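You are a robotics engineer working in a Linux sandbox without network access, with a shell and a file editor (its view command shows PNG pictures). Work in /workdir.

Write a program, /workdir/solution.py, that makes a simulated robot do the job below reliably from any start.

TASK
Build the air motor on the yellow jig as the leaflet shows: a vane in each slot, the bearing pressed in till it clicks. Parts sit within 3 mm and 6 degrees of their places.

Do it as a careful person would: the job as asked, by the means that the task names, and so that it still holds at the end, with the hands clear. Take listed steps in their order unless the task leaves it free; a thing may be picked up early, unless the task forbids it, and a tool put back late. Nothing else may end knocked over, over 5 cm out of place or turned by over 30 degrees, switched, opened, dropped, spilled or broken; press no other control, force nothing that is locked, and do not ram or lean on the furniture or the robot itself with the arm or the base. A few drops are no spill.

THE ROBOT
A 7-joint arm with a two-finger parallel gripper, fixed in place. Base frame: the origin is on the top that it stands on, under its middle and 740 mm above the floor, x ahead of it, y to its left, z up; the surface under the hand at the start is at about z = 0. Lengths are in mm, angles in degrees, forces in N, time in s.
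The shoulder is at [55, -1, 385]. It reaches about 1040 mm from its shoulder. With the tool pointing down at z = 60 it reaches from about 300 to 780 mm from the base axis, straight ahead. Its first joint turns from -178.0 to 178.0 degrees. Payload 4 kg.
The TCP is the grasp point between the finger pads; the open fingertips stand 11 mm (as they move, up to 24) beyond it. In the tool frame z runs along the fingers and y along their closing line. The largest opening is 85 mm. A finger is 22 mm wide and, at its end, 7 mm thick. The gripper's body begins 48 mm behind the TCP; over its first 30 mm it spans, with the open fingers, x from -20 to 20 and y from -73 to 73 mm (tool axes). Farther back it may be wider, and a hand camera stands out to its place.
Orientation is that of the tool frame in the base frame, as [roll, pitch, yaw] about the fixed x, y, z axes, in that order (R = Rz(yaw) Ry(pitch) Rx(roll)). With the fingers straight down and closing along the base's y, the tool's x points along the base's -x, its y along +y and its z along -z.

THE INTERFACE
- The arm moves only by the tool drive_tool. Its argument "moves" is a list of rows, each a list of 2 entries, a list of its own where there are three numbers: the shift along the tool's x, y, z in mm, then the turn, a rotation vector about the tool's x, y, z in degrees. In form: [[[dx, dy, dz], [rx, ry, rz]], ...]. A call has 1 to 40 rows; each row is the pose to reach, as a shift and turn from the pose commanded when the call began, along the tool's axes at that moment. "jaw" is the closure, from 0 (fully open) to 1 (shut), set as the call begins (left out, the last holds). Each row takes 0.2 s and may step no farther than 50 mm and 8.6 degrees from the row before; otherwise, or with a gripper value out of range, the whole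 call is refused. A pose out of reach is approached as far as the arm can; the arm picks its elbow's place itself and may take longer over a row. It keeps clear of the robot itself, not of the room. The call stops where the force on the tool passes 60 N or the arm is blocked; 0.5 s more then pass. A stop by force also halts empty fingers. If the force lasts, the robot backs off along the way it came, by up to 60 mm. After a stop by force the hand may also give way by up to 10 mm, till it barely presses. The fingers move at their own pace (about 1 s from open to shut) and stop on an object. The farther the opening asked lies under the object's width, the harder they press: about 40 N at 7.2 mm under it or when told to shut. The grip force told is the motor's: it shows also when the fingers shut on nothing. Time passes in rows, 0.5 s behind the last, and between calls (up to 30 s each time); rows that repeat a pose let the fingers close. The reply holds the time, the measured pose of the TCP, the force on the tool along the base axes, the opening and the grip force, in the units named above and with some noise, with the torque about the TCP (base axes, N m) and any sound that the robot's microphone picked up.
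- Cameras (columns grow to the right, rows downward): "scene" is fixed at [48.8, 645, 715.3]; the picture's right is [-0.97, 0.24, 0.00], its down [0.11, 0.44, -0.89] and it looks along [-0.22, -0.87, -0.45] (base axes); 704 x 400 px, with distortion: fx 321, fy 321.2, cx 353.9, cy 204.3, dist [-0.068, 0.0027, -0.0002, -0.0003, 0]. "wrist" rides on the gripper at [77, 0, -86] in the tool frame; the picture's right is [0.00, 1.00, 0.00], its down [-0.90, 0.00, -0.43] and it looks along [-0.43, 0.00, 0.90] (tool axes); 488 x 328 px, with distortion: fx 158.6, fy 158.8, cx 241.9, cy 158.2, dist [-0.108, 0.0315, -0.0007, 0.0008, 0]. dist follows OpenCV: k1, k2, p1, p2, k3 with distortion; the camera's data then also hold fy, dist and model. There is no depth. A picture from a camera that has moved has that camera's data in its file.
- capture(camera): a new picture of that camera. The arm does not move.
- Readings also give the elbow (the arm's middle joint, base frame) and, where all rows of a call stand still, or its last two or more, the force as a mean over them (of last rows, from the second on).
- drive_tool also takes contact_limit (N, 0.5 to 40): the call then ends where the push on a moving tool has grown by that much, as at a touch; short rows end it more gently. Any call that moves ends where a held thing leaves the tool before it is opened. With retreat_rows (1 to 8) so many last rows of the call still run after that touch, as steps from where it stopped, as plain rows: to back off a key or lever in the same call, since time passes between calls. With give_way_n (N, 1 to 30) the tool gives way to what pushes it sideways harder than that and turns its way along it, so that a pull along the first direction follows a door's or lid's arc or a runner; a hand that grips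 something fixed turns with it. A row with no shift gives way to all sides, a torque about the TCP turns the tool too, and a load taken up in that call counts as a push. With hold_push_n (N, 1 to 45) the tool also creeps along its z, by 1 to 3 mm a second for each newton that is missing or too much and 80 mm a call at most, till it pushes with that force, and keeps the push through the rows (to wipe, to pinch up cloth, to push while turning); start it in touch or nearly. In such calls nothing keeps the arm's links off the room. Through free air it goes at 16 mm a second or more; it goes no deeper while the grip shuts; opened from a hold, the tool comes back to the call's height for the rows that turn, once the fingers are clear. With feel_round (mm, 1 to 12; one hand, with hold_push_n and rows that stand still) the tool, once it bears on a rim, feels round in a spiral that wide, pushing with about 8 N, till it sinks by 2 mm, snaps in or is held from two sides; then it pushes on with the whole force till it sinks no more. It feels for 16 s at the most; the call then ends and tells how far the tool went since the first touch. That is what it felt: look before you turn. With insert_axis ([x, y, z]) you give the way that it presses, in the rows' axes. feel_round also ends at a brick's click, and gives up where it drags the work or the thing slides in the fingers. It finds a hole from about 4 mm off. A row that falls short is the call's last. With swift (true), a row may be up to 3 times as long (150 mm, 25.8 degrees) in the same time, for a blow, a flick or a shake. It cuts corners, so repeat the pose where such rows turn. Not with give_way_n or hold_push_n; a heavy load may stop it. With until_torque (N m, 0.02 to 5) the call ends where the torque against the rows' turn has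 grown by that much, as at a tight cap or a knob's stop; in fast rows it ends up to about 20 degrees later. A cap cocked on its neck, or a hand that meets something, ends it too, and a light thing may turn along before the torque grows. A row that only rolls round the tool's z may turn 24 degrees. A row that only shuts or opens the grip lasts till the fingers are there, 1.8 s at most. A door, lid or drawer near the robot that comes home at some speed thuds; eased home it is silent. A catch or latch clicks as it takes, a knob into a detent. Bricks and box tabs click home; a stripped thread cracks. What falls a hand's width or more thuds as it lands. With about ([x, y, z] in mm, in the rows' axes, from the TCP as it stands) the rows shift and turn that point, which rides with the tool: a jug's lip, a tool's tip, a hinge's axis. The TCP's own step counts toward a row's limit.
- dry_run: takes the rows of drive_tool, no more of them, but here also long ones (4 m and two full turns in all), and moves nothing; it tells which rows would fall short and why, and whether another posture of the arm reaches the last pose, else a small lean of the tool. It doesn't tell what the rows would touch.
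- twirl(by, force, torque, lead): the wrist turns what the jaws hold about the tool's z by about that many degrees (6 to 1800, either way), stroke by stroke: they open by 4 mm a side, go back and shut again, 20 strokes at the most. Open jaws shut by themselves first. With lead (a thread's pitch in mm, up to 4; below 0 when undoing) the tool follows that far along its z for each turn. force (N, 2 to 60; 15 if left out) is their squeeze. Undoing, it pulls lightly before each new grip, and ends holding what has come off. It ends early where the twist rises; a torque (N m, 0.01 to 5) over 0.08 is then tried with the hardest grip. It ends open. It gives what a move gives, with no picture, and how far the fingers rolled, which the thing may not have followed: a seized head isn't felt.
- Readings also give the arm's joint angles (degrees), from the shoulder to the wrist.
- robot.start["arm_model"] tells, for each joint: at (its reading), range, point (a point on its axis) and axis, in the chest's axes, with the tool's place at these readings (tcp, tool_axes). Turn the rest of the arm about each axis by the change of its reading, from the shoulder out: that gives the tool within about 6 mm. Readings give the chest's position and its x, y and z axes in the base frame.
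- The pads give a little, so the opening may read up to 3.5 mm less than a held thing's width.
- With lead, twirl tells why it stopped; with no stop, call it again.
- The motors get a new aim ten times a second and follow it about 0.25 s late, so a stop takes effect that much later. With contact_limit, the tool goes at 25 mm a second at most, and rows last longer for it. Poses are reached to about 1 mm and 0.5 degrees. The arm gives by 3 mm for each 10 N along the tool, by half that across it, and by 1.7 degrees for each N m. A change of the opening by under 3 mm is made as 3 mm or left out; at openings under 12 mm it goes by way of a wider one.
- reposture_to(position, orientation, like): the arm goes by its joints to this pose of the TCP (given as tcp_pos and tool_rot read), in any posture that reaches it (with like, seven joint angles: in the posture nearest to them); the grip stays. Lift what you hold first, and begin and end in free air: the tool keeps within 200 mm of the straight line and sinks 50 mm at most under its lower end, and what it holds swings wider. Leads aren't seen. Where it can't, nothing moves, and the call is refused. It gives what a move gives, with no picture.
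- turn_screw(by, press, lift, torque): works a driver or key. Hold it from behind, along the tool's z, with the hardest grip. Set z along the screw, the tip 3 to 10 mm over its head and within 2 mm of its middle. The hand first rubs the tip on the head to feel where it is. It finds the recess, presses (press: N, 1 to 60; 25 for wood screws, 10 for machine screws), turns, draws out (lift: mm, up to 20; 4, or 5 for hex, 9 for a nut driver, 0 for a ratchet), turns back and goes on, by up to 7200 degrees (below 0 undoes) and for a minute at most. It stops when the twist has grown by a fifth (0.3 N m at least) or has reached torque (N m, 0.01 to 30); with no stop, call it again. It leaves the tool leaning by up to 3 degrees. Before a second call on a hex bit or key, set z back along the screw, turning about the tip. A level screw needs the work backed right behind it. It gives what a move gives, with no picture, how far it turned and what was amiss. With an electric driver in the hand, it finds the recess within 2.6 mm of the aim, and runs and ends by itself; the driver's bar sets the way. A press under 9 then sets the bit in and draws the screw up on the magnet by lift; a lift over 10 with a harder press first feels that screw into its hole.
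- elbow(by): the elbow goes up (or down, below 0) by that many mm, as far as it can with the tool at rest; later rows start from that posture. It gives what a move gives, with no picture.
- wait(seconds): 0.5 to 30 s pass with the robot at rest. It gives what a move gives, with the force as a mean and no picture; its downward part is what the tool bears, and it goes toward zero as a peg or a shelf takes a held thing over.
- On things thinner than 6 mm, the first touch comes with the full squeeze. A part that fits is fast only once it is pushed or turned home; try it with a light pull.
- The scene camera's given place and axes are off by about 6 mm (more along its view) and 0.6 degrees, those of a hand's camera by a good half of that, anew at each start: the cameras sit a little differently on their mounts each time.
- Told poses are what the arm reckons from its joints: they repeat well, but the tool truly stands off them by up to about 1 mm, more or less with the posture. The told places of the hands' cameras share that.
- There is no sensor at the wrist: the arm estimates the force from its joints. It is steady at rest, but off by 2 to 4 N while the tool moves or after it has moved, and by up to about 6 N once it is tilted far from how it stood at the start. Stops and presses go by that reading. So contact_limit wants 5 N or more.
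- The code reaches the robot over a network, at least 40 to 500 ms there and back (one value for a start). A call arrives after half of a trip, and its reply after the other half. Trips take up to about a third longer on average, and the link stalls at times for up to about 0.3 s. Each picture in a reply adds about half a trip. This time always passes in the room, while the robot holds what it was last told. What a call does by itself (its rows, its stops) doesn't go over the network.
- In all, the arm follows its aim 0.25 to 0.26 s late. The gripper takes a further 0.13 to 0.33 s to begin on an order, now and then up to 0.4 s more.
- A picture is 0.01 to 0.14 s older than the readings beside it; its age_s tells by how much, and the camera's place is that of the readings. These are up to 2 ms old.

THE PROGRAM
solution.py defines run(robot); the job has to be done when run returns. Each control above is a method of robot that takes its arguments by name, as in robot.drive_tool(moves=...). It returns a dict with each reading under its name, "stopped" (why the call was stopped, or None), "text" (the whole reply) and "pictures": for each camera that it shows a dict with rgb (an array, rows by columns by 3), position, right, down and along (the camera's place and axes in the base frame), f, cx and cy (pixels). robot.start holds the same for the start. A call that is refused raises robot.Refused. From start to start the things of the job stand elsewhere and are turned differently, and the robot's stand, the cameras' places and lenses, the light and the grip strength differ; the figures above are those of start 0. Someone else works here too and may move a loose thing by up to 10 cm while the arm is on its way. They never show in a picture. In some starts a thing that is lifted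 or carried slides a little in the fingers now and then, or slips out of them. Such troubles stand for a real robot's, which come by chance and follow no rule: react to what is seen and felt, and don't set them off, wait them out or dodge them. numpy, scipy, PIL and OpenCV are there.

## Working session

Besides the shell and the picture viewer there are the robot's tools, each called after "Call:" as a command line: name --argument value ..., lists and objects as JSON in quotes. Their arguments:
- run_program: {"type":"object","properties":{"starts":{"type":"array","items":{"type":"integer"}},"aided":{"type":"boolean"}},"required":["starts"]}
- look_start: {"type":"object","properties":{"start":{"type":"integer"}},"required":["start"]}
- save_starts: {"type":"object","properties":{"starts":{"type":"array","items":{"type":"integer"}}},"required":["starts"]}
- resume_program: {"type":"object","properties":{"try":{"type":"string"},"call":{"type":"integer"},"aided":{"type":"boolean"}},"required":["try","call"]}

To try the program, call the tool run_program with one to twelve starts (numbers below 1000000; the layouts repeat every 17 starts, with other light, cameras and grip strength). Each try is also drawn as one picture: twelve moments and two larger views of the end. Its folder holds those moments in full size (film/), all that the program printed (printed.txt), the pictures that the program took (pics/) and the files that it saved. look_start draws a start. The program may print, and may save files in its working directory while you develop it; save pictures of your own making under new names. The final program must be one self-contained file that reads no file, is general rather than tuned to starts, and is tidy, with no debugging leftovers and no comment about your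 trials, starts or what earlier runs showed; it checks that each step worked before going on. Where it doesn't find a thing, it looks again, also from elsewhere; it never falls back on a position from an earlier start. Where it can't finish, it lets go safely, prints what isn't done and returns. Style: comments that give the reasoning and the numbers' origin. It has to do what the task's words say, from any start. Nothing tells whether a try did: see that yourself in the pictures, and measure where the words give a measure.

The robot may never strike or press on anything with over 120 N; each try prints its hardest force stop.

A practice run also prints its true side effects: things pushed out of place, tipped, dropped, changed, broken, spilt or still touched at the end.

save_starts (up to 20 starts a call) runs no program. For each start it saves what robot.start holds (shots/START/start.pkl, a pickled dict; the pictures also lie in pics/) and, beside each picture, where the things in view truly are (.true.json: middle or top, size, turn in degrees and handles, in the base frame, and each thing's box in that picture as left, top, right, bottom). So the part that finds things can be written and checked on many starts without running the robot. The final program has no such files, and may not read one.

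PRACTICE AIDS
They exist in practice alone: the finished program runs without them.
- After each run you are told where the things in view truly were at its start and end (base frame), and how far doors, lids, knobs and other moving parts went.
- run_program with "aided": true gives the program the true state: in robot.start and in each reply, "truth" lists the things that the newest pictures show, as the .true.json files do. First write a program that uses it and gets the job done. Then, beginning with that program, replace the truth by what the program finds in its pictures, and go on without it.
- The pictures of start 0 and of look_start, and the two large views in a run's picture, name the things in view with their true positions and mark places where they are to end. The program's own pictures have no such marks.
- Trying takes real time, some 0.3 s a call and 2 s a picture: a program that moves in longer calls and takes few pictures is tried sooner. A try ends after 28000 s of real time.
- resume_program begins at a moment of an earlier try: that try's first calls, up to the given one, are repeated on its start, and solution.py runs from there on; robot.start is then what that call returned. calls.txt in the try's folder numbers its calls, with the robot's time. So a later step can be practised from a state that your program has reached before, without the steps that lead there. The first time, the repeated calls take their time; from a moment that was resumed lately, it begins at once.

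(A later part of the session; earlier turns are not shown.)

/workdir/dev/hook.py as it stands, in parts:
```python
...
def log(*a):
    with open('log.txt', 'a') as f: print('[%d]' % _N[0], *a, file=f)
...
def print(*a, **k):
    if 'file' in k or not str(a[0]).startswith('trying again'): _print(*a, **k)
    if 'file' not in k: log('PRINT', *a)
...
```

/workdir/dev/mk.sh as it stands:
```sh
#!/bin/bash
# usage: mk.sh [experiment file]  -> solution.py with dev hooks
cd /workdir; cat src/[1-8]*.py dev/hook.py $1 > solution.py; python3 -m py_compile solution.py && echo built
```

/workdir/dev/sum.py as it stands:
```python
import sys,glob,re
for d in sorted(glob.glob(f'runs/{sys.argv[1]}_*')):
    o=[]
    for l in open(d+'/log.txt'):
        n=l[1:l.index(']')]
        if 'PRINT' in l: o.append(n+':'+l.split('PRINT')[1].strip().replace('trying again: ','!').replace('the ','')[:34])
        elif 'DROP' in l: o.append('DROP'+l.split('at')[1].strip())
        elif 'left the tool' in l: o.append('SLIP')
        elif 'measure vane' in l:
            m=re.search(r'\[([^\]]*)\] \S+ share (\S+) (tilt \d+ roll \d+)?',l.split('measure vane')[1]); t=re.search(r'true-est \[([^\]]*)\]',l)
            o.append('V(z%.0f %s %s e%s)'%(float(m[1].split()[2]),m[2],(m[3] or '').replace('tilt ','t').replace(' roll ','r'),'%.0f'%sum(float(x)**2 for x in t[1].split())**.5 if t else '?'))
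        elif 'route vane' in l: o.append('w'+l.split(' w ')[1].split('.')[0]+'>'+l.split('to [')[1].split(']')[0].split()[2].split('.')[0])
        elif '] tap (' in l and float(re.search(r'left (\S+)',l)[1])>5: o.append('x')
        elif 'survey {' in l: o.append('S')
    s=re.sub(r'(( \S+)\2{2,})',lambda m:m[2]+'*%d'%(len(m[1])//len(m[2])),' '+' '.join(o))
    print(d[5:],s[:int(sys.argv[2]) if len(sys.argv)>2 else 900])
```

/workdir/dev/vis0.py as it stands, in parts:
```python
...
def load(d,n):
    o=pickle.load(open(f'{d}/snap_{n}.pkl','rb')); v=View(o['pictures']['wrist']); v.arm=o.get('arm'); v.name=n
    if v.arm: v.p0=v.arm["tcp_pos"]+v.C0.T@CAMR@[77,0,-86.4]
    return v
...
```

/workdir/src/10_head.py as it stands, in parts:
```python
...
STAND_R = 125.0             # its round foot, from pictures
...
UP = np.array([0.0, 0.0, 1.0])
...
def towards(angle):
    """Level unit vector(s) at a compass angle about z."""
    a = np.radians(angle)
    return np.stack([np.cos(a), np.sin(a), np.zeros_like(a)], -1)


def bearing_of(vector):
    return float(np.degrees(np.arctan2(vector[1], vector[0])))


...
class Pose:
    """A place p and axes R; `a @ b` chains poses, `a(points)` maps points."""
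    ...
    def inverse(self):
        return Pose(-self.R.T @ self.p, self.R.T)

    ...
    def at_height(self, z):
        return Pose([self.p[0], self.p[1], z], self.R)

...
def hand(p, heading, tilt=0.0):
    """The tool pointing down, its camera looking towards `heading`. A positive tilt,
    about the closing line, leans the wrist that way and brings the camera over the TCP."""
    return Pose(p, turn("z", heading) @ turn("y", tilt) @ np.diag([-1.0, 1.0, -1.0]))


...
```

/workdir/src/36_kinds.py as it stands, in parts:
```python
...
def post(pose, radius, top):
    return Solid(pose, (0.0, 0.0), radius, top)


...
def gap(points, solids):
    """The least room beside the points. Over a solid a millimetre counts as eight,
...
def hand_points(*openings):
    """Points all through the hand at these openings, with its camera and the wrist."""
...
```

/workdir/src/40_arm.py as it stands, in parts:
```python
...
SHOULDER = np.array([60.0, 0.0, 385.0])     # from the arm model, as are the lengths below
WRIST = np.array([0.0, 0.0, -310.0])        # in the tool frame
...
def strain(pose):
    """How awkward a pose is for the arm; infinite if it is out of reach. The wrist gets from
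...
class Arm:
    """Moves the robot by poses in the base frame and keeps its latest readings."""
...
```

```bash
cd /workdir && cut -c1-200 runs/028_start19/log.txt | head -50
```

```text
[8] jig [ 381.2 -184.     0. ] 134.9 mount [ 0.6 -2.5 -2.4  0.  -0.1  0.5] share 0.86
[16] survey {'rotor': [0.55, 0.55], 'cylinder': [0.86, 0.46], 'end plate': [0.85, 0.5], 'bearing': [0.54, 0.31], 'vane': [0.48, 0.46], 'rack': [0.8, 0.32], 'block': [0.76, 0.42]}
[18] measure rotor [ 244.5 -237.5   46. ] 46.9 share 0.19  | true-est [90.5 84.5  0. ] yaw 11 tilt 0 [0.19]
[20] measure rotor [ 251.4 -194.8   17.7] 26.6 share 0.24 tilt 90 roll 49 | true-est [83.6 41.8 28.3] yaw -29 tilt 0 [0.24]
[22] measure rotor [ 334.6 -195.3   17.7] -134.2 share 0.40 tilt 90 roll 89 | true-est [ 0.4 42.3 28.3] yaw 12 tilt 0 [0.4]
[24] measure rotor [ 290.1 -204.4   46. ] 52.3 share 0.19  | true-est [44.9 51.4 -0. ] yaw 6 tilt 0 [0.19]
[32] survey {'rotor': [0.56, 0.56], 'cylinder': [0.86, 0.47], 'end plate': [0.85, 0.5], 'bearing': [0.54, 0.3], 'vane': [0.51, 0.25], 'rack': [0.71, 0.35], 'block': [0.76, 0.4]}
[34] measure rotor [ 247.8 -234.8   38. ] 26.9 share 0.22  | true-est [87.2 81.8  8. ] yaw -29 tilt 0 [0.22]
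[36] measure rotor [ 239.8 -209.    17.7] -113.2 share 0.28 tilt 90 roll 90 | true-est [95.2 56.  28.3] yaw -9 tilt 0 [0.28]
[38] measure rotor [ 334.6 -195.    17.7] 45.5 share 0.40 tilt 90 roll 88 | true-est [ 0.4 42.  28.3] yaw 13 tilt 0 [0.4]
[40] measure rotor [ 227.7 -199.2   17.7] 151.8 share 0.31 tilt 90 roll 60 | true-est [107.3  46.2  28.3] yaw 26 tilt 0 [0.31]
[49] survey {'rotor': [0.86, 0.69], 'cylinder': [0.89, 0.44], 'end plate': [0.87, 0.48], 'bearing': [0.61, 0.27], 'vane': [0.38, 0.34], 'rack': [0.63, 0.38], 'block': [0.69, 0.44]}
[51] measure rotor [ 334.6 -153.5   46. ] -1.3 share 0.80  | true-est [0.4 0.5 0. ] yaw -1 tilt 0 [0.8]
[51] route rotor w 35.4 56 to [ 381.2 -184.    20. ] [(-17, 0), (60, 0)]
[51] take: left 0.2 err [0.1 0.5 0.2] F [0.4, -0.2, 1.6]
[51]   shut 36.0
[52]   hold first share 0.75 shift [-0.6  0.6  0. ] turn [-0.  -0.   0.3] | true-est [0.1 0.2 0. ] yaw -1 tilt 0
[53]   hold hover share 0.61 shift [-0.2 -0.5 -0.2] turn [-0.5 -0.3 -0.3] | true-est [ 0.2  0.9 -0.7] yaw -1 tilt 0
[53] set_in rotor 0 left -0.2 err [ 0.3 -0.3] F [0.5, -0.9, 0.5]
[55] measure rotor [ 380.9 -183.5   57.5] 14.7 share 0.88  | true-est [1.1 0.5 0.5] yaw -1 tilt 0 [0.88]
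[57] measure cylinder [ 250.7 -202.5   19. ] 54.0 share 0.96  | true-est [ 0.3  0.5 -0. ] yaw -0 tilt 0 [0.96]
[57] route cylinder w 54 74 to [ 381.2 -184.    42. ] [(11, -10), (-105, -10)]
[57] take: left 0.3 err [-0.2  0.5  0.3] F [0.8, -0.1, 0.6]
[57]   shut 54.1
[58]   hold first share 0.80 shift [-0.4  0.3  0.1] turn [ 0.  -0.   0.2] | true-est [ 0.3 -0.6 -0. ] yaw -0 tilt 0
[58]   short: [34.1 19.3 -6.2] stopped in row 13: the held thing left the tool; the commanded pose is now the measured on [-14.2, 39.2, 40.9, 122.8, -50.4, 44.3, -13.6] 
[58] PRINT trying again: stopped in row 13: the held thing left the tool; the commanded pose is now the measured one
[60] measure cylinder [ 260.5 -197.5   27. ] -165.1 share 0.07  | true-est [-115.5   78.5   -8. ] yaw 132 tilt 0 [0.07]
[68] survey {'cylinder': [0.75, 0.62], 'end plate': [0.85, 0.5], 'bearing': [0.51, 0.32], 'vane': [0.46, 0.28], 'rack': [0.72, 0.36], 'block': [0.75, 0.4]}
[70] measure cylinder [ 145.3 -119.4   19. ] -33.3 share 0.85  | true-est [-0.3  0.4  0. ] yaw 0 tilt 0 [0.85]
[70] route cylinder w 54 74 to [ 381.2 -184.    42. ] [(-22, -30), (-59, -30)]
[70]   short: [-39.7  -0.2 -68.5]  [-39.2, 47.8, 39.1, 134.9, -41.6, 47.0, 37.3] 
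[70] take: left 79.2 err [ 0.1  0.2 79.2] F [1.8, -0.8, -0.5]
[70] PRINT trying again: the fingers met something on the way to the cylinder
[72] measure cylinder [ 145.6 -119.4   19. ] -32.8 share 0.85  | true-est [-0.6  0.4 -0. ] yaw -0 tilt 0 [0.85]
[72] route cylinder w 54 74 to [ 381.2 -184.    42. ] [(-22, -30), (-59, -30)]
[72]   short: [-39.6   0.3 -68.3]  [-38.6, 48.1, 39.4, 134.5, -41.2, 47.4, 37.3] 
[72] take: left 78.9 err [-0.3  0.1 78.9] F [0.6, -0.5, 0.0]
[72] PRINT trying again: the fingers met something on the way to the cylinder
[74] measure cylinder [ 145.4 -119.6   19. ] -33.8 share 0.81  | true-est [-0.4  0.6  0. ] yaw 1 tilt 0 [0.81]
[74] route cylinder w 54 74 to [ 381.2 -184.    42. ] [(-23, -30), (-59, -30)]
[74]   short: [-39.7   0.1 -69. ]  [-39.5, 47.8, 39.4, 134.8, -41.8, 47.4, 37.7] 
[74] take: left 79.6 err [-0.1 -0.2 79.6] F [0.6, -0.5, -0.4]
[74] PRINT trying again: the fingers met something on the way to the cylinder
[76] measure cylinder [ 145.6 -119.8   19. ] -33.5 share 0.85  | true-est [-0.6  0.8  0. ] yaw 1 tilt 0 [0.85]
[76] route cylinder w 54 74 to [ 381.2 -184.    42. ] [(-23, -30), (-59, -30)]
[76]   short: [-39.3  -0.2 -68.8]  [-39.0, 47.9, 39.2, 134.7, -41.5, 47.1, 36.8] 
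[76] take: left 79.2 err [ 0.3 -0.3 79.2] F [-0.8, -0.2, -0.5]
[76] PRINT trying again: the fingers met something on the way to the cylinder
[78] measure cylinder [ 145.4 -119.7   19. ] -33.0 share 0.85  | true-est [-0.4  0.7  0. ] yaw 0 tilt 0 [0.85]
```

```bash
cd /workdir && grep -v 'survey {' runs/028_start17/log.txt | sed -n 18,110p | cut -c1-190
```

```text
[26] set_in cylinder 0 left 0.1 err [0.2 0.1] F [-0.4, 0.7, 0.8]
[28] measure cylinder [ 452.  -255.4   61.1] -43.5 share 0.87  | true-est [ 1.   0.4 -0.1] yaw -2 tilt 0 [0.87]
[30] motor [-0.3 -0.5] yaw 0.0 share 0.88 [-1, -1, -2, -1, -1, -1] litter 0.05 | V 
[32] measure rack [ 611.1 -473.1   -0. ] 131.2 share 0.96
[32] route vane w 3.0 14.0 to [ 464.  -251.6   47.3] [(80, 0), (46, 0)]
[32] take: left 0.3 err [-0.  -0.3  0.3] F [0.3, 1.8, 0.7]
[32]   shut 2.8
[32]   short: [ 42.7 161.4  55.7] stopped in row 4: the held thing left the tool; the commanded pose is now the measured one [-42.0, 61.2, -7.6, 62.3, 8.1, 56.7, 74.2] 
[32] PRINT trying again: stopped in row 4: the held thing left the tool; the commanded pose is now the measured one
[34] motor [-0.3 -0.4] yaw 0.6 share 0.90 [-1, -1, -2, -1, -2, 0] litter 0.07 | V 
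[36] measure rack [ 612.6 -475.1   -0. ] 131.4 share 0.96
[39] measure vane [ 553.1 -407.6   25. ] -138.6 share 1.04  | true-est [ 0.9 -0.4  0. ] yaw -0 tilt 6 [0.39, 0.47, 1.04]
[39] route vane w 3.0 14.0 to [ 464.  -251.4   47.3] [(80, 0), (47, 0)]
[39] take: left -0.6 err [-0.7  0.3 -0.6] F [0.4, -0.3, 0.2]
[39]   shut 3.1
[39]   short: [ 41.6 160.2  55.7] stopped in row 4: the held thing left the tool; the commanded pose is now the measured one [-29.8, 61.3, 19.9, 63.5, -20.5, 58.0, 90.7] 
[39] PRINT trying again: stopped in row 4: the held thing left the tool; the commanded pose is now the measured one
[41] motor [-0.2 -0.5] yaw 0.4 share 0.86 [-1, -1, -2, -1, -1, -1] litter 0.08 | V 
[41]   elbow [-18.8, 43.2, 21.9, 102.5, -24.1, 38.9, -68.6] [-0.   0.7 -0.4]
[43] measure rack [ 613.6 -476.3   -0. ] 131.5 share 0.94
[46] measure vane [ 544.4 -398.2   20.5] 132.0 share 0.51 tilt 90 roll 0 | true-est [ 34.6 -36.8   4.5] yaw 89 tilt 0 [0.51, 0.49, 0.38]
[57] measure vane [ 514.3 -361.     1.5] 89.1 share 0.98 tilt 90 roll 0 | true-est [0.7 0.  0.5] yaw -0 tilt 90 [0.98, 0.61]
[57] route vane w 10.0 21.0 to [ 439.5 -258.3  109. ] [(39, 45), (138, -45)]
[57] take: left 0.5 err [-0.1  0.2  0.5] F [-0.9, 1.1, 1.4]
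[57]   shut 9.9
[58]   hover | true-est [2.4 0.5 0.3] yaw 0 tilt 178
[58] tap (0.0, 0.0) z 109 left 8.6 F [0.3 0.9 0.6]
[58] tap (0.0, -0.8) z 109 left -0.2 F [3.3 2.9 0.7]
[58]   elbow [3.9, 48.6, 11.5, 131.6, 112.0, 37.0, -3.8] [-0.6  0.6 -0.6]
[60] motor [ 0.3 -0.7] yaw 2.8 share 0.88 [0, -1, -1, 38, -1, -1] litter 0.03 | V 244:13.6
[62] measure rack [ 613.6 -476.5   -0. ] 131.6 share 0.96
[62] route vane w 3.0 14.0 to [ 464.  -251.2   47.3] [(81, 0), (49, 0)]
[62] take: left 0.0 err [-0.6  0.2  0. ] F [-1.1, 1.3, 0.4]
[62]   shut 2.8
[62]   short: [ 50.7 208.1  58.4] stopped in row 3: the held thing left the tool; the commanded pose is now the measured one [-41.2, 68.1, -4.7, 46.0, 4.9, 66.0, 79.0] 
[62] PRINT trying again: stopped in row 3: the held thing left the tool; the commanded pose is now the measured one
[64] motor [ 0.4 -0.6] yaw 2.7 share 0.88 [0, -2, -2, 39, -1, -1] litter 0.09 | V 244:13.6
[66] measure rack [ 614.6 -477.7   -0. ] 131.7 share 0.97
[69] measure vane [ 578.7 -437.4   25. ] -138.3 share 0.95  | true-est [2.3 0.4 0. ] yaw 0 tilt 6 [0.25, 0.24, 0.95]
[69] route vane w 3.0 14.0 to [ 464.  -251.3   47.3] [(81, 0), (49, 0)]
[69] take: left -0.4 err [ 0.5  0.2 -0.4] F [0.1, 1.0, 0.9]
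[69]   shut 2.8
[69]   short: [ 50.1 202.   56.2] stopped in row 4: the held thing left the tool; the commanded pose is now the measured one [-38.6, 66.7, 2.3, 48.5, -2.3, 64.6, 81.6] 
[69] PRINT trying again: stopped in row 4: the held thing left the tool; the commanded pose is now the measured one
[71] motor [ 0.3 -0.8] yaw 2.6 share 0.91 [-1, -1, -2, 38, -1, -1] litter 0.06 | V 244:13.6
[73] measure rack [ 616.7 -479.7   -0. ] 131.5 share 0.98
[76] measure vane [ 580.9 -439.2   25. ] -138.5 share 0.97  | true-est [1.1 0.2 0. ] yaw 1 tilt 5 [0.26, 0.24, 0.97]
[76] route vane w 3.0 14.0 to [ 463.9 -251.3   47.3] [(81, 0), (49, 0)]
[76] take: left 0.0 err [-0.7  0.2  0. ] F [0.6, 1.1, 1.5]
[76]   shut 2.8
[76]   short: [ 53.8 204.1  55.4] stopped in row 4: the held thing left the tool; the commanded pose is now the measured one [-36.4, 67.2, 8.8, 47.2, -9.0, 65.9, 84.4] 
[76] PRINT trying again: stopped in row 4: the held thing left the tool; the commanded pose is now the measured one
[78] motor [ 0.4 -0.9] yaw 2.8 share 0.88 [-1, -1, -2, 33, -1, 0] litter 0.06 | V 244:13.6
[80] measure rack [ 619.2 -482.4   -0. ] 131.6 share 1.00
[83] measure vane [ 583.3 -442.    25. ] -138.4 share 1.00  | true-est [1.7 0.  0. ] yaw 0 tilt 6 [0.26, 0.24, 1.0]
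[83] route vane w 3.0 14.0 to [ 463.9 -251.4   47.3] [(81, 0), (49, 0)]
[83] take: left 0.1 err [0.4 0.5 0.1] F [-1.1, 1.3, 0.2]
[83]   short: [ 0.7  0.5 -2.5] stopped in row 1: the held thing left the tool; the commanded pose is now the measured one [-34.5, 72.8, 16.5, 43.3, -17.1, 65.3, 88.3] 
[83]   shut 0.0
[83] PRINT trying again: the fingers didn't shut on the vane
[85] motor [ 0.3 -0.7] yaw 2.8 share 0.91 [-1, -1, -2, 37, -1, -2] litter 0.07 | V 244:13.6
[85]   elbow [-18.7, 43.3, 22.1, 102.3, -24.1, 39.2, -68.9] [ 0.2  0.1 -0.3]
[87] measure rack [ 618.8 -482.4   -0. ] 131.7 share 0.98
[90] measure vane [ 582.9 -442.1   25. ] -138.3 share 1.02  | true-est [0.1 2.1 0. ] yaw 0 tilt 5 [0.33, 0.29, 1.02]
[90] route vane w 3.0 14.0 to [ 464.  -251.2   47.3] [(81, 0), (49, 0)]
[90] take: left -0.5 err [ 0.   0.2 -0.5] F [-0.4, 1.3, 1.8]
[90]   shut 2.8
[91]   hover | true-est [ 1.6 -1.9 -1.1] yaw 0 tilt 10
[91] tap (0.0, 0.0) z 47 left 33.6 F [ 0.5 -1.   1.6]
[91] tap (0.0, -0.8) z 47 left 33.2 F [ 0.  -2.2 -0.4]
[91]   HEARD thud t 651.6
[91] PRINT trying again: the vane is not in the fingers
[93] motor [ 0.2 -0.8] yaw 2.7 share 0.88 [-1, -2, -2, 35, -2, -1] litter 0.04 | V 244:13.6
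[95] measure rack [ 621.9 -485.5   -0. ] 131.8 share 0.97
[98] measure vane [ 585.9 -445.2   25. ] -138.2 share 0.32  | true-est [ 25.1 -26.8   0. ] yaw 0 tilt 0 [0.26, 0.25, 0.32]
[109] measure vane [ 531.1 -398.9    1.5] -31.8 share 0.95 tilt 90 roll 0 | true-est [0.9 0.9 0.5] yaw 1 tilt 90 [0.95, 0.38]
[109] route vane w 38.0 48.0 to [ 440.9 -415.6    1.5] [(8, 0), (-12, 0)]
[109] take: left 0.9 err [-0.3  0.8  0.9] F [-0.9, 0.8, 0.3]
[109]   shut 0.0
[109] PRINT trying again: the fingers didn't shut on the vane
[111] motor [ 0.3 -0.6] yaw 2.7 share 0.88 [0, -1, -2, 41, -1, -1] litter 0.06 | V 244:13.6
[113] measure rack [ 624.5 -481.9    0. ] 129.3 share 0.95
[116] measure vane [ 531.  -399.3    1.5] 148.1 share 0.94 tilt 90 roll 0 | true-est [1.  0.3 0.5] yaw 1 tilt 90 [0.94, 0.35]
[116] drag [-30.3  17.5   0. ] lean 0 left -1.2
[116]   short: [ 3.8 -0.7 -4.9]  [-31.4, 63.9, 16.1, 76.4, -22.0, 42.0, 10.0] 
[116]   dragged [-27.1  15.3  -1.1] [1.9, 1.2, 7.3] None
[116]   short: [-2.8  0.8  5.9]  [-30.2, 54.4, 18.4, 76.5, -19.1, 52.0, 8.0] 
[116]   err [0. 0. 0.]
[118] motor [ 0.2 -0.6] yaw 2.7 share 0.92 [-1, -1, -2, 40, -1, -1] litter 0.07 | V 244:13.6
[120] measure rack [ 625.  -481.9   -0. ] 129.2 share 0.96
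[123] measure vane [ 502.8 -383.4    1.5] -31.4 share 0.98 tilt 90 roll 0 | true-est [1.2 0.4 0.5] yaw -1 tilt 90 [0.98, 0.38]
[123] route vane w 10.0 21.0 to [ 449.2 -267.5  109. ] [(-83, 45), (21, -45)]
[123] take: left 0.4 err [-0.5  0.5  0.4] F [-0.6, 1.9, 2.2]
```

```bash
cd /workdir && python3 dev/sum.py 028 4000 | grep start17 | sed 's/stopped in row [0-9]*: held thing left//g; s/[0-9]*:! //g' | cut -c1-3200; sed -n 1,17p runs/028_start17/log.txt | cut -c1-200
```

```text
028_start17  S w3>47 SLIP V(z25 1.04  e1) w3>47 SLIP V(z20 0.51 t90r0 e51) S V(z2 0.98 t90r0 e1) w10>109 x w3>47 SLIP V(z25 0.95  e2) w3>47 SLIP V(z25 0.97  e1) w3>47 SLIP V(z25 1.00  e2) w3>47 SLIP 83:!fingers didn't shut on vane V(z25 1.02  e2) w3>47 x x 91:!vane is not in fingers V(z25 0.32  e37) S V(z2 0.95 t90r0 e1) w38>1 109:!fingers didn't shut on vane V(z2 0.94 t90r0 e1) V(z2 0.98 t90r0 e1) w10>109 w10>6 V(z25 1.08  e1) w3>47 w10>6 V(z25 1.04  e2) w3>47 x*10 w10>6 V(z25 0.92  e2) w3>47 SLIP V(z25 0.95  e2) w3>47 x x 170:!vane is not in fingers V(z25 0.30  e145) S V(z18 0.40 t74r74 e19) V(z5 0.48 t79r0 e27) V(z23 0.64 t82r82 e17) V(z2 0.00 t70r0 e65) S V(z6 0.48 t90r0 e21) V(z4 0.47 t82r0 e28) V(z30 0.54 t90r0 e14) V(z30 0.48 t90r0 e176) S V(z4 0.49 t82r0 e20) V(z30 0.21 t90r0 e609) V(z29 0.52 t90r90 e?) 239:!can't find vane V(z12 0.38 t66r66 e18) V(z28 0.29 t90r90 e609) V(z28 0.52 t90r90 e?) S V(z0 0.43 t46r46 e20) V(z4 0.46 t67r0 e29) V(z30 0.52 t90r0 e176) V(z13 0.51 t90r90 e21) S V(z9 0.43 t65r0 e22) V(z30 0.29 t90r0 e609) V(z29 0.52 t90r90 e?) 290:!can't find vane V(z16 0.42 t80r80 e18) V(z30 0.27 t90r0 e609) V(z29 0.49 t90r90 e?) S V(z13 0.52 t50r0 e18) V(z10 0.49 t62r0 e24) V(z30 0.49 t90r0 e176) V(z30 0.45 t90r0 e246) S V(z14 0.49 t49r0 e17) V(z30 0.24 t90r0 e609) V(z29 0.50 t90r90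 e?) V(z6 0.48 t77r0 e27) 344:!can't find vane V(z12 0.35 t65r65 e19) V(z30 0.24 t90r0 e609) V(z29 0.48 t90r90 e?) V(z11 0.55 t61r0 e25) S V(z14 0.50 t47r0 e17) V(z13 0.54 t51r0 e23) V(z30 0.50 t90r0 e176) V(z13 0.50 t80r0 e18) S V(z15 0.52 t53r53 e15) V(z30 0.25 t90r0 e609) V(z29 0.52 t90r90 e?) V(z13 0.52 t51r0 e23) 401:!can't find vane V(z14 0.48 t61r61 e16) V(z30 0.32 t90r0 e609) V(z29 0.51 t90r90 e?) V(z10 0.51 t61r0 e25) S V(z5 0.45 t90r0 e21) V(z13 0.51 t52r0 e24) V(z30 0.51 t90r0 e176) V(z13 0.53 t90r90 e21) S V(z8 0.54 t71r0 e19) V(z30 0.26 t90r0 e609) V(z4 0.41 t82r0 e23) V(z28 0.51 t90r90 e?) 458:!can't find vane V(z6 0.54 t76r0 e19) V(z30 0.25 t90r0 e609) V(z14 0.50 t62r0 e23) V(z28 0.51 t90r90 e?) S V(z3 0.47 t73r0 e23) V(z6 0.48 t77r0 e27) V(z30 0.48 t90r0 e176) V(z13 0.44 t90r90 e20) S V(z5 0.51 t80r0 e19) V(z28 0.31 t90r90 e609) V(z10 0.36 t65r0 e23) V(z28 0.49 t90r90 e?) 515:!can't find vane V(z13 0.36 t64r64 e18) V(z30 0.25 t90r0 e609) V(z4 0.48 t81r0 e28) V(z30 0.49 t90r0 e?) S V(z3 0.51 t70r0 e23) V(z6 0.57 t90r0 e28) V(z30 0.50 t90r0 e176) V(z30 0.46 t90r0 e246) S V(z7 0.55 t73r0 e19) V(z30 0.24 t90r0 e609) V(z5 0.47 t90r0 e28) V(z28 0.49 t90r90 e?) 572:!can't find vane V(z7 0.54 t74r0 e19) V(z30 0.28 t90r0 e609) V(z14 0.49 t42r42 e23) V(z29 0.49 t90r90 e?) S V(z-2 0.46 t37r37 e22) V(z30 0.48 t90r0 e176) V(z28 0.42 t90r90 e248) V(z13 0.54 t90r90 e21) S V(z14 0.41 t61r61 e18) V(z30 0.25 t90r0 e609) V(z28 0.51 t90r90 e?) V(z13 0.40 t68r0 e21) 629:!can't find vane V(z14 0.40 t61r61 e18) V(z30 0.29 t90r0 e609) V(z28 0.49 t90r90 e?) V(z12 0.55 t56r0 e24) S V(z-4 0.45 t41r41 e23) V(z6 0.49 t90r0 e28) V(z30 0.48 t90r0 e176) V(z30 0.43 t90r0 e246) S V(z10 0.39 t90r0 e21) V(z30 0.28 t90r0 e609) V(z29 0.53 t90r90 e?) V(z6 0.50 t75r0 e27) 686:!can't find vane V(z14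 0.45 t60r60 e19) V(z30 0.27 t90r0 e609) V(z28 0.52 t90r90 e?) V(z6 0.56 t77r0
[7]   elbow [-49.3, 45.7, 0.3, 98.7, -28.0, 44.9, 127.3] [-0.5 -0.1 -0.2]
[8] jig [ 452.  -254.8    0. ] 135.1 mount [-2.9  0.3 -5.3 -0.3 -0.1 -0.4] share 0.96
[16] survey {'rotor': [0.71, 0.64], 'cylinder': [0.85, 0.45], 'end plate': [0.87, 0.48], 'bearing': [0.61, 0.3], 'vane': [0.42, 0.33], 'rack': [0.73, 0.22], 'block': [0.85, 0.48]}
[18] measure rotor [ 589.5 -327.1   38. ] 53.3 share 0.86  | true-est [ 1.5  1.1 -0. ] yaw -0 tilt 0 [0.86]
[18] route rotor w 35.4 56 to [ 452.  -254.8   20. ] [(-20, 0), (63, 0)]
[18] take: left -0.6 err [-0.2  0.9 -0.6] F [-1.2, 0.2, -0.7]
[18]   shut 36.0
[19]   hold first share 0.76 shift [-0.3  0.6  0. ] turn [ 0.  -0.   0.5] | true-est [1.2 0.9 0. ] yaw -0 tilt 0
[20]   hold hover share 0.67 shift [-0.7 -0.9  0.2] turn [ 0.7 -0.6  0.5] | true-est [ 1.   0.7 -0.5] yaw -0 tilt 0
[20] set_in rotor 0 left 0.1 err [-0.3 -0.4] F [-0.6, -0.3, -1.6]
[22] measure rotor [ 451.2 -255.1   57.2] 14.9 share 0.88  | true-est [1.8 1.1 0.8] yaw 0 tilt 0 [0.88]
[22]   elbow [-17.9, 42.3, 23.0, 102.4, -23.9, 39.9, -68.9] [0.1 0.4 0.4]
[24] measure cylinder [ 385.6 -353.5   19. ] 144.0 share 0.99  | true-est [1.4 0.5 0. ] yaw -0 tilt 0 [0.99]
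[24] route cylinder w 54 74 to [ 452.  -254.8   42. ] [(-79, 0), (78, 0)]
[24] take: left 0.6 err [-0.4 -0.5  0.6] F [-0.3, 1.6, -1.6]
[24]   shut 53.9
[25]   hold first share 0.77 shift [-0.2 -0.  -0. ] turn [ 0. -0. -0.] | true-est [ 1.3  0.6 -0. ] yaw -0 tilt 0
```

```bash
cd /workdir && for d in runs/028_*; do echo $d; grep -A4 'route vane w 3' $d/log.txt | grep -E 'take:|shut|hover' | sed 's/.*take: left/L/; s/err.*//; s/.*shut/s/; s/.*true-est//; s/yaw [-0-9]* //' | tr '\n' ' ' | cut -c1-600; echo; done; python3 - <<'EOF'
import pickle,glob
for s in (1,3,6,15,17,18):
    f=sorted(glob.glob(f'runs/028_start{s}/snap_*tap_in*'))[0]; o=pickle.load(open(f,'rb')); print(s,o['arm']['grasp_force'],o['arm']['gripper_width'],end=' | ')
    f=sorted(glob.glob(f'runs/028_start{s}/snap_*look_at_hold*'))[0]; o=pickle.load(open(f,'rb')); print(o['arm']['grasp_force'],o['arm']['gripper_width'])
EOF
```

```text
runs/028_start1
L -0.5  s 3.1  [-0.7  0.2  0.4] tilt 0 L 0.1  s 3.1  [ 0.1 -0.1  0.3] tilt 2 L -0.4  s 3.1  [-0.9 -0.3  0.3] tilt 2 L 0.0  s 3.1  [ 0.4 -0.3 -0.1] tilt 1 

runs/028_start15
L -0.2  s 3.2 L -0.1  s 3.2  [-0.3  0.2 -0. ] tilt 0 L -0.6  s 3.2  [-0.5 -0.6 -0.7] tilt 0 L -0.2  s 3.2  [-0.3  1.  -0.1] tilt 1 L -0.4  s 3.2  [ 0.7  0.1 -0.7] tilt 1 

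runs/028_start17
L 0.3  s 2.8 L -0.6  s 3.1 L 0.0  s 2.8 L -0.4  s 2.8 L 0.0  s 2.8 L 0.1  s 0.0 s on the vane L -0.5  s 2.8  [ 1.6 -1.9 -1.1] tilt 10 L 0.9  s 0.0 s on the vane L -1.1  s 3.1  [ 1.4  0.4 -0.5] tilt 1 L -0.5  s 3.1  [ 0.6 -0.7 -0.1] tilt 1 L 0.1  s 2.8 L 0.0  s 2.8  [-1.1 -2.5 -0.8] tilt 11 

runs/028_start18
L -0.6  s 3.2  [ 0.3 -1.1  0.1] tilt 1 L -0.5  s 3.2  [ 0.   0.  -0.5] tilt 1 L -0.6  s 3.2  [-0.7 -0.3 -0.8] tilt 1 L -0.3  s 3.2  [-0.2 -0.3 -1. ] tilt 1 

runs/028_start19

runs/028_start3
L -0.1  s 3.1  [ 0.2  0.3 -0.6] tilt 1 L -0.3  s 3.1  [ 0.3  0.1 -0.4] tilt 0 L 0.6  s 0.0 s on the vane L -1.1  s 3.1  [0.  0.1 0.2] tilt 1 L -0.7  s 3.1  [ 0.2  0.2 -0.8] tilt 1 

runs/028_start4

runs/028_start6
L -0.1  s 3.1  [ 0.2 -1.2  0.3] tilt 1 L -0.2  s 3.1 L -0.6  s 3.1  [-0.4 -1.1  0.2] tilt 1 L -0.5  s 3.1  [ 0.4 -0.4  0.2] tilt 1 L -0.2  s 3.1  [ 0.5 -0.4  0.7] tilt 0 

1 38.5 3.1 | 44.0 35.9
3 42.7 3.1 | 45.6 36.0
6 44.7 3.1 | 49.3 35.9
15 33.0 3.2 | 36.6 35.9
17 42.9 9.9 | 42.7 36.0
18 44.5 3.2 | 49.6 36.0
```

```bash
cd /workdir && cat > dev/moved.py <<'EOF'
import glob,pickle,numpy as np,re,sys
for d in sorted(glob.glob('runs/02[0-8]_*')):
    last={}; out=[]
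    F=sorted(glob.glob(d+'/snap_*.pkl'))[:110]
    for f in F:
        o=pickle.load(open(f,'rb'))
        for t in o.get('truth') or []:
            n=t['name']
            if n in('fibre vane','leaflet'): continue
            c=np.array(t['centre'],float)
            if n in last and np.linalg.norm(c-last[n][0])>8 and abs(c[2]-last[n][0][2])<9 and t['tilt']<3 and c[2]<47: out.append('%s %s>%s %.0f'%(n.split()[-1],last[n][1],f.split('snap_')[1][:3],np.linalg.norm(c-last[n][0])))
            last[n]=(c,f.split('snap_')[1][:3])
    if out: print(d[5:],out)
EOF
python3 dev/moved.py; grep -c . /dev/null; for d in runs/02[0-8]_*; do grep -B6 'left the tool' $d/log.txt 2>/dev/null | grep -E 'route|left the tool' | grep -A1 -E 'route (rotor|cyl|end|bear)' | sed 's/ w .*//; s/.*route//; s/.*stopped in/ /; s/: the held.*//' | tr '\n' ' ' | sed "s|^.|$d: &|; s/$/\n/" ; done | grep . | cut -c1-200
```

```text
026_start1 ['cylinder 104>105 11']
026_start3 ['plate 019>020 83']
027_start0 ['plate 028>029 237', 'bearing 031>032 420']
027_start10 ['rotor 021>022 157', 'bearing 029>030 349']
027_start11 ['plate 027>028 547', 'bearing 030>031 152']
027_start12 ['plate 026>027 87', 'bearing 029>030 128']
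027_start16 ['bearing 030>031 429']
027_start5 ['plate 027>028 123']
027_start7 ['rotor 021>022 82', 'plate 027>028 152']
028_start19 ['cylinder 058>059 135']
0
runs/025_start3:  end plate   row 7 
runs/028_start19:  cylinder   row 13 
runs/028_start4:  rotor   row 12 
```

```bash
cd /workdir && ls runs/028_start19 | grep -v snap; ls shots | tr '\n' ' '; cat > dev/moved2.py <<'EOF'
import glob,pickle,numpy as np,re,sys,json
for d in sorted(glob.glob('runs/02[1-8]_*')):
    s=d.split('start')[1]; T={}
    for f in glob.glob(f'shots/{s}/pics/*.true.json'):
        j=json.load(open(f)); j=j if isinstance(j,list) else j.get('things',j)
        for t in j: T[t['name']]=np.array(t.get('centre',t.get('middle')),float)
    out={}
    for f in sorted(glob.glob(d+'/snap_*.pkl'))[:18]:
        for t in pickle.load(open(f,'rb')).get('truth') or []:
            n=t['name']
            if n in T and n!='fibre vane' and n not in out and np.linalg.norm(t['centre']-T[n])>8: out[n]=(f.split('snap_')[1][:3],round(np.linalg.norm(t['centre']-T[n])))
    if out: print(d[5:],out)
EOF
python3 dev/moved2.py; sed -n 4,14p runs/026_start3/log.txt | cut -c1-170
```

```text
calls.txt
film
film.png
log.txt
pics
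printed.txt
solution.py
0 1 10 11 12 13 14 15 16 2 3 4 5 6 7 8 9 [18] measure end plate [ 287.6 -407.6    7.5] -166.0 share 0.94  | true-est [ 0.4 -0.4  0.5] yaw 1 tilt 0 [0.94]
[18] take: left 0.7 err [ 0.2 -0.5  0.7] F [-0.4, 1.8, 1.3]
[18]   shut 32.9
[19]   hold first share 0.92 shift [-0.3  0.3 -0. ] turn [ 0.  -0.  -0.3] | true-est [ 0.2 -0.4  0.5] yaw 1 tilt 0
[19]   HEARD thud t 88.7
[19]   short: [ 36.1 -16.3   0.3] stopped in row 13: the held thing left the tool; the commanded pose is now the measured on [-63.5, 41.7, 17.6, 103.8, -19.6, 37.6, 57.5]
[19] CARRY lost end plate stopped in row 13: the held thing left the tool; the commanded pose is now the measured one
[20] [([210.0, -436.0, 8.0], 0)]
[28] survey {'rotor': [0.84, 0.75], 'cylinder': [0.85, 0.44], 'end plate': [0.83, 0.48], 'bearing': [0.62, 0.3], 'vane': [0.43, 0.43], 'rack': [0.7, 0.34], 'block': [0.8,
[30] measure end plate [ 209.9 -436.1    7.5] -121.5 share 0.92  | true-est [0.1 0.1 0.5] yaw 0 tilt 0 [0.92]
[30]   elbow [-61.1, 42.9, 19.6, 103.6, -22.3, 37.1, -67.0] [-0.3 -0.1  0.5]
```

```bash
cd /workdir && python3 - <<'EOF'
import glob,json
for s in range(17):
    T={}
    for f in glob.glob(f'shots/{s}/pics/*.true.json'):
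        j=json.load(open(f)); j=j if isinstance(j,list) else j.get('things',j)
        for t in j: T[t['name']]=t.get('centre')
    print(s,{k.split()[-1]:[int(x) for x in v] for k,v in T.items() if k in('slotted rotor','motor cylinder','end plate','rotor bearing')})
EOF
grep -h -i 'moved\|someone' runs/*/printed.txt | sort | uniq -c | head; sed -n 1,5p runs/028_start19/calls.txt | cut -c1-200
```

```text
0 {'rotor': [591, -326, 38], 'cylinder': [387, -353, 19], 'plate': [528, -187, 8], 'bearing': [443, -565, 4]}
1 {'rotor': [381, -291, 38], 'cylinder': [483, 52, 19], 'plate': [542, -484, 8], 'bearing': [483, -285, 4]}
2 {'rotor': [335, -153, 46], 'cylinder': [251, -203, 19], 'plate': [366, -316, 8], 'bearing': [533, -64, 4]}
3 {'rotor': [104, -249, 38], 'cylinder': [16, -390, 19], 'plate': [288, -408, 8], 'bearing': [102, -344, 4]}
4 {'rotor': [403, -97, 38], 'cylinder': [353, -239, 19], 'plate': [476, 65, 8], 'bearing': [502, -458, 4]}
5 {'rotor': [326, -293, 38], 'cylinder': [469, -137, 19], 'plate': [360, -382, 8], 'bearing': [638, -315, 4]}
6 {'rotor': [538, -81, 38], 'cylinder': [522, 16, 19], 'plate': [344, -130, 8], 'bearing': [561, -157, 4]}
7 {'rotor': [524, -175, 38], 'cylinder': [238, -251, 19], 'plate': [362, -421, 8], 'bearing': [572, -283, 4]}
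8 {'rotor': [260, -130, 38], 'cylinder': [144, -153, 19], 'plate': [437, -84, 8], 'bearing': [302, -264, 4]}
9 {'rotor': [591, -278, 18], 'cylinder': [362, -192, 19], 'plate': [504, -118, 8], 'bearing': [695, -311, 4]}
10 {'rotor': [335, -148, 38], 'cylinder': [436, -39, 19], 'plate': [563, -155, 8], 'bearing': [668, -355, 4]}
11 {'rotor': [451, 175, 38], 'cylinder': [291, -107, 19], 'plate': [792, 176, 8], 'bearing': [668, -120, 4]}
12 {'rotor': [597, -254, 38], 'cylinder': [273, -223, 19], 'plate': [484, -317, 8], 'bearing': [413, -400, 4]}
13 {'rotor': [294, 76, 38], 'cylinder': [303, -163, 19], 'plate': [512, -488, 8], 'bearing': [778, -219, 4]}
14 {'rotor': [571, -203, 38], 'cylinder': [478, -27, 19], 'plate': [725, -509, 8], 'bearing': [679, -372, 4]}
15 {'rotor': [303, 390, 38], 'cylinder': [468, 94, 19], 'plate': [637, 565, 8], 'bearing': [270, 325, 4]}
16 {'rotor': [408, -248, 38], 'cylinder': [371, -131, 19], 'plate': [646, -67, 8], 'bearing': [542, -476, 4]}
1 4.6 s drive_tool
2 5.0 s capture
3 7.3 s drive_tool
4 7.7 s capture
5 11.2 s drive_tool
```

```bash
cd /workdir && cat > dev/e14.py <<'EOF'
def run(robot):
    a = Arm(robot)
    log(robot.start['arm_model'] if 'arm_model' in robot.start else '')
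    for r in (165, 188, 210):
        p = r * towards(-40.0) + 30 * UP; out = []
        for lean, twist in ((-30, -22), (-20, 0), (-40, 0), (-50, 0), (0, 90), (-20, 45), (-30, 45), (-30, 90), (20, 135), (30, 135), (40, 135), (50, 140), (40, 170)):
            g = hand(p, bearing_of(p - SHOULDER) + 180 + twist, lean)
            W = [g.at_height(200.), g]
            S = [a.aim.inverse() @ w for w in W]
            t = robot.dry_run(moves=[[s.p.tolist(), Rotation.from_matrix(s.R).as_rotvec(degrees=True).tolist()] for s in S])
            log(r, lean, twist, 'strain %.1f' % strain(g), 'stretch %.0f' % np.linalg.norm(g(WRIST) - SHOULDER), 'gap %.0f' % gap(g(hand_points(54, 74)), [post(Pose(), STAND_R + 15.0, 300.0)]), t['text'][:260].replace('\n', ' '))
    log({k: v for k, v in t.items() if k != 'text'})
EOF
dev/mk.sh dev/e14.py
```

```text
built
```

Call:
resume_program --try "028_start19" --call 24

```text
start 19: the program ran to its end; ended at 66 s after 39 calls; force stops 0; side effects: none; picture: runs/029_start19/film.png
truly, at the start (base frame, mm): slotted rotor middle [335.0, -153.0, 46.0], turned 58.0 degrees; motor cylinder middle [251.0, -202.0, 19.0], turned 54.0 degrees; fibre vane middle [519.0, -232.0, 25.0], turned 46.0 degrees; fibre vane middle [545.0, -257.0, 25.0], turned 46.0 degrees; fibre vane middle [571.0, -282.0, 25.0], turned 46.0 degrees; fibre vane middle [597.0, -307.0, 25.0], turned 46.0 degrees; fibre vane middle [623.0, -332.0, 25.0], turned 46.0 degrees; fibre vane middle [649.0, -357.0, 25.0], turned 46.0 degrees; end plate middle [366.0, -316.0, 8.0], turned 174.0 degrees; rotor bearing middle [533.0, -64.0, 4.0], turned -140.0 degrees; leaflet middle [538.0, 120.0, 133.0], turned -43.0 degrees; rotor block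 middle [283.0, 0.0, 15.0], turned -45.0 degrees; vane rack middle [584.0, -295.0, 10.0], turned -44.0 degrees
truly, at the end (base frame, mm): slotted rotor middle [335.0, -153.0, 46.0], turned 58.0 degrees; motor cylinder middle [251.0, -202.0, 19.0], turned 54.0 degrees; fibre vane middle [519.0, -232.0, 25.0], turned 46.0 degrees; fibre vane middle [545.0, -257.0, 25.0], turned 46.0 degrees; fibre vane middle [571.0, -282.0, 25.0], turned 46.0 degrees; fibre vane middle [597.0, -307.0, 25.0], turned 46.0 degrees; fibre vane middle [623.0, -332.0, 25.0], turned 46.0 degrees; fibre vane middle [649.0, -357.0, 25.0], turned 46.0 degrees; end plate middle [366.0, -316.0, 8.0], turned 174.0 degrees; rotor bearing middle [533.0, -64.0, 4.0], turned -140.0 degrees; rotor block middle [283.0, 0.0, 15.0], turned -45.0 degrees; leaflet middle [538.0, 120.0, 133.0], turned -43.0 degrees; vane rack middle [584.0, -295.0, 10.0], turned -44.0 degrees
```

```bash
cd /workdir && tail -40 runs/029_start19/log.txt | cut -c5-250 | sed 's/the arm//; s/would fall//'
```

```text
165 -30 -22 strain 0.9 stretch 288 gap -14  short: row 2 (row 2:  would meet the robot's body; short by 90.0 mm and 0.0 degrees; no clear posture reaches the last pose from here; it does with the tool turned by [18.0, 22.0, 11.0]
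165 -20 0 strain inf stretch 240 gap 1  short: row 2 (row 2: joint 4 at its end (1 is at the shoulder); short by 96.0 mm and 0.0 degrees; no clear posture reaches the last pose from here; it does with the tool turned by [13.0, 8.0, 0.0]
165 -40 0 strain 0.0 stretch 345 gap -3  short: row 2 (row 2:  would meet the robot's body; short by 90.0 mm and 0.0 degrees; another posture of the arm reaches the last pose)
165 -50 0 strain 0.0 stretch 395 gap -4  short: row 2 (row 2:  would meet the robot's body; short by 92.0 mm and 0.0 degrees; another posture of the arm reaches the last pose)
165 0 90 strain inf stretch 133 gap -48  short: row 1, 2 (row 1: joint 4 at its end (1 is at the shoulder); short by 180.0 mm and 36.0 degrees; no clear posture reaches the last pose from here)
165 -20 45 strain inf stretch 223 gap -5  short: row 2 (row 2: joint 4 at its end (1 is at the shoulder); short by 167.0 mm and 0.0 degrees; no clear posture reaches the last pose from here; it does with the tool turned by [14.0, -3.0, 
165 -30 45 strain 2.1 stretch 273 gap -6  short: row 2 (row 2:  would meet the robot's body; short by 77.0 mm and 0.0 degrees; another posture of the arm reaches the last pose)
165 -30 90 strain inf stretch 217 gap -41  short: row 1, 2 (row 1: joint 4 at its end (1 is at the shoulder); short by 49.0 mm and 12.0 degrees; no clear posture reaches the last pose from here; it does with the tool turned by [4.0, 28.
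165 20 135 strain inf stretch 223 gap -38  short: row 1, 2 (row 1: joint 4 at its end (1 is at the shoulder); short by 218.0 mm and 82.0 degrees; no clear posture reaches the last pose from here)
165 30 135 strain 4.6 stretch 273 gap -36  short: row 1, 2 (row 1: joint 4 at its end (1 is at the shoulder); short by 221.0 mm and 83.0 degrees; no clear posture reaches the last pose from here)
165 40 135 strain 2.8 stretch 323 gap -32  short: row 1, 2 (row 1: joint 4 at its end (1 is at the shoulder); short by 225.0 mm and 86.0 degrees; no clear posture reaches the last pose from here; it does with the tool turned by [24.0, 1
165 50 140 strain 3.1 stretch 377 gap -24  short: row 1, 2 (row 1: joint 4 at its end (1 is at the shoulder); short by 228.0 mm and 94.0 degrees; no clear posture reaches the last pose from here; it does with the tool turned by [11.0, 5
165 40 170 strain inf stretch 344 gap -27  short: row 2 (row 2:  would meet the robot's body; short by 92.0 mm and 0.0 degrees; another posture of the arm reaches the last pose)
188 -30 -22 strain 0.1 stretch 309 gap 10  short: row 2 (row 2:  would meet the robot's body; short by 88.0 mm and 0.0 degrees; another posture of the arm reaches the last pose)
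188 -20 0 strain inf stretch 261 gap 25 every row is in reach
188 -40 0 strain 0.0 stretch 366 gap 21 every row is in reach
188 -50 0 strain 0.0 stretch 415 gap 20 every row is in reach
188 0 90 strain inf stretch 154 gap -26  short: row 1, 2 (row 1: joint 4 at its end (1 is at the shoulder); short by 156.0 mm and 36.0 degrees; no clear posture reaches the last pose from here)
188 -20 45 strain inf stretch 243 gap 15 every row is in reach
188 -30 45 strain 0.8 stretch 292 gap 14 every row is in reach
188 -30 90 strain inf stretch 231 gap -19  short: row 1, 2 (row 1: joint 4 at its end (1 is at the shoulder); short by 16.0 mm and 5.0 degrees; no clear posture reaches the last pose from here; it does with the tool turned by [11.0, 7.0
188 20 135 strain inf stretch 243 gap -20  short: row 1, 2 (row 1: joint 4 at its end (1 is at the shoulder); short by 178.0 mm and 73.0 degrees; no clear posture reaches the last pose from here; it does with the tool turned by [30.0, -
188 30 135 strain 3.4 stretch 292 gap -16  short: row 1, 2 (row 1: joint 4 at its end (1 is at the shoulder); short by 191.0 mm and 78.0 degrees; no clear posture reaches the last pose from here; it does with the tool turned by [24.0, 1
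188 40 135 strain 2.8 stretch 342 gap -9  short: row 1, 2 (row 1: joint 4 at its end (1 is at the shoulder); short by 204.0 mm and 86.0 degrees; no clear posture reaches the last pose from here; it does with the tool turned by [12.0, 6.
188 50 140 strain 3.1 stretch 395 gap 1  short: row 1, 2 (row 1: joint 4 at its end (1 is at the shoulder); short by 200.0 mm and 90.0 degrees; another posture of  reaches the last pose)
188 40 170 strain inf stretch 365 gap -2  short: row 2 (row 2:  would meet the robot's body; short by 81.0 mm and 0.0 degrees; another posture of the arm reaches the last pose)
210 -30 -22 strain 0.1 stretch 329 gap 33 every row is in reach
210 -20 0 strain 1.2 stretch 282 gap 48 every row is in reach
210 -40 0 strain 0.0 stretch 386 gap 44 every row is in reach
210 -50 0 strain 0.0 stretch 435 gap 42 every row is in reach
210 0 90 strain inf stretch 174 gap -4  short: row 1, 2 (row 1: joint 4 at its end (1 is at the shoulder); short by 117.0 mm and 29.0 degrees; no clear posture reaches the last pose from here; it does with the tool turned by [24.0, 18.0
210 -20 45 strain inf stretch 263 gap 34 every row is in reach
210 -30 45 strain 0.3 stretch 311 gap 35 every row is in reach
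210 -30 90 strain inf stretch 245 gap 2  short: row 2 (row 2: joint 4 at its end (1 is at the shoulder); short by 128.0 mm and 0.0 degrees; another posture of  reaches the last pose)
210 20 135 strain inf stretch 263 gap -2  short: row 2 (row 2:  would meet the robot's body; short by 88.0 mm and 0.0 degrees; no clear posture reaches the last pose from here; it does with the tool turned by [12.0, 8.0, 4.0] deg
210 30 135 strain 2.8 stretch 311 gap 4  short: row 2 (row 2:  would meet the robot's body; short by 88.0 mm and 0.0 degrees; another posture of the arm reaches the last pose)
210 40 135 strain 2.8 stretch 360 gap 12  short: row 1, 2 (row 1: joint 4 at its end (1 is at the shoulder); short by 185.0 mm and 84.0 degrees; another posture of  reaches the last pose)
210 50 140 strain 3.1 stretch 413 gap 24  short: row 1, 2 (row 1: joint 4 at its end (1 is at the shoulder); short by 176.0 mm and 86.0 degrees; another posture of  reaches the last pose)
210 40 170 strain inf stretch 385 gap 20 every row is in reach
{'stopped': None, 'every row is in reach': '', 'pictures': {}}
```

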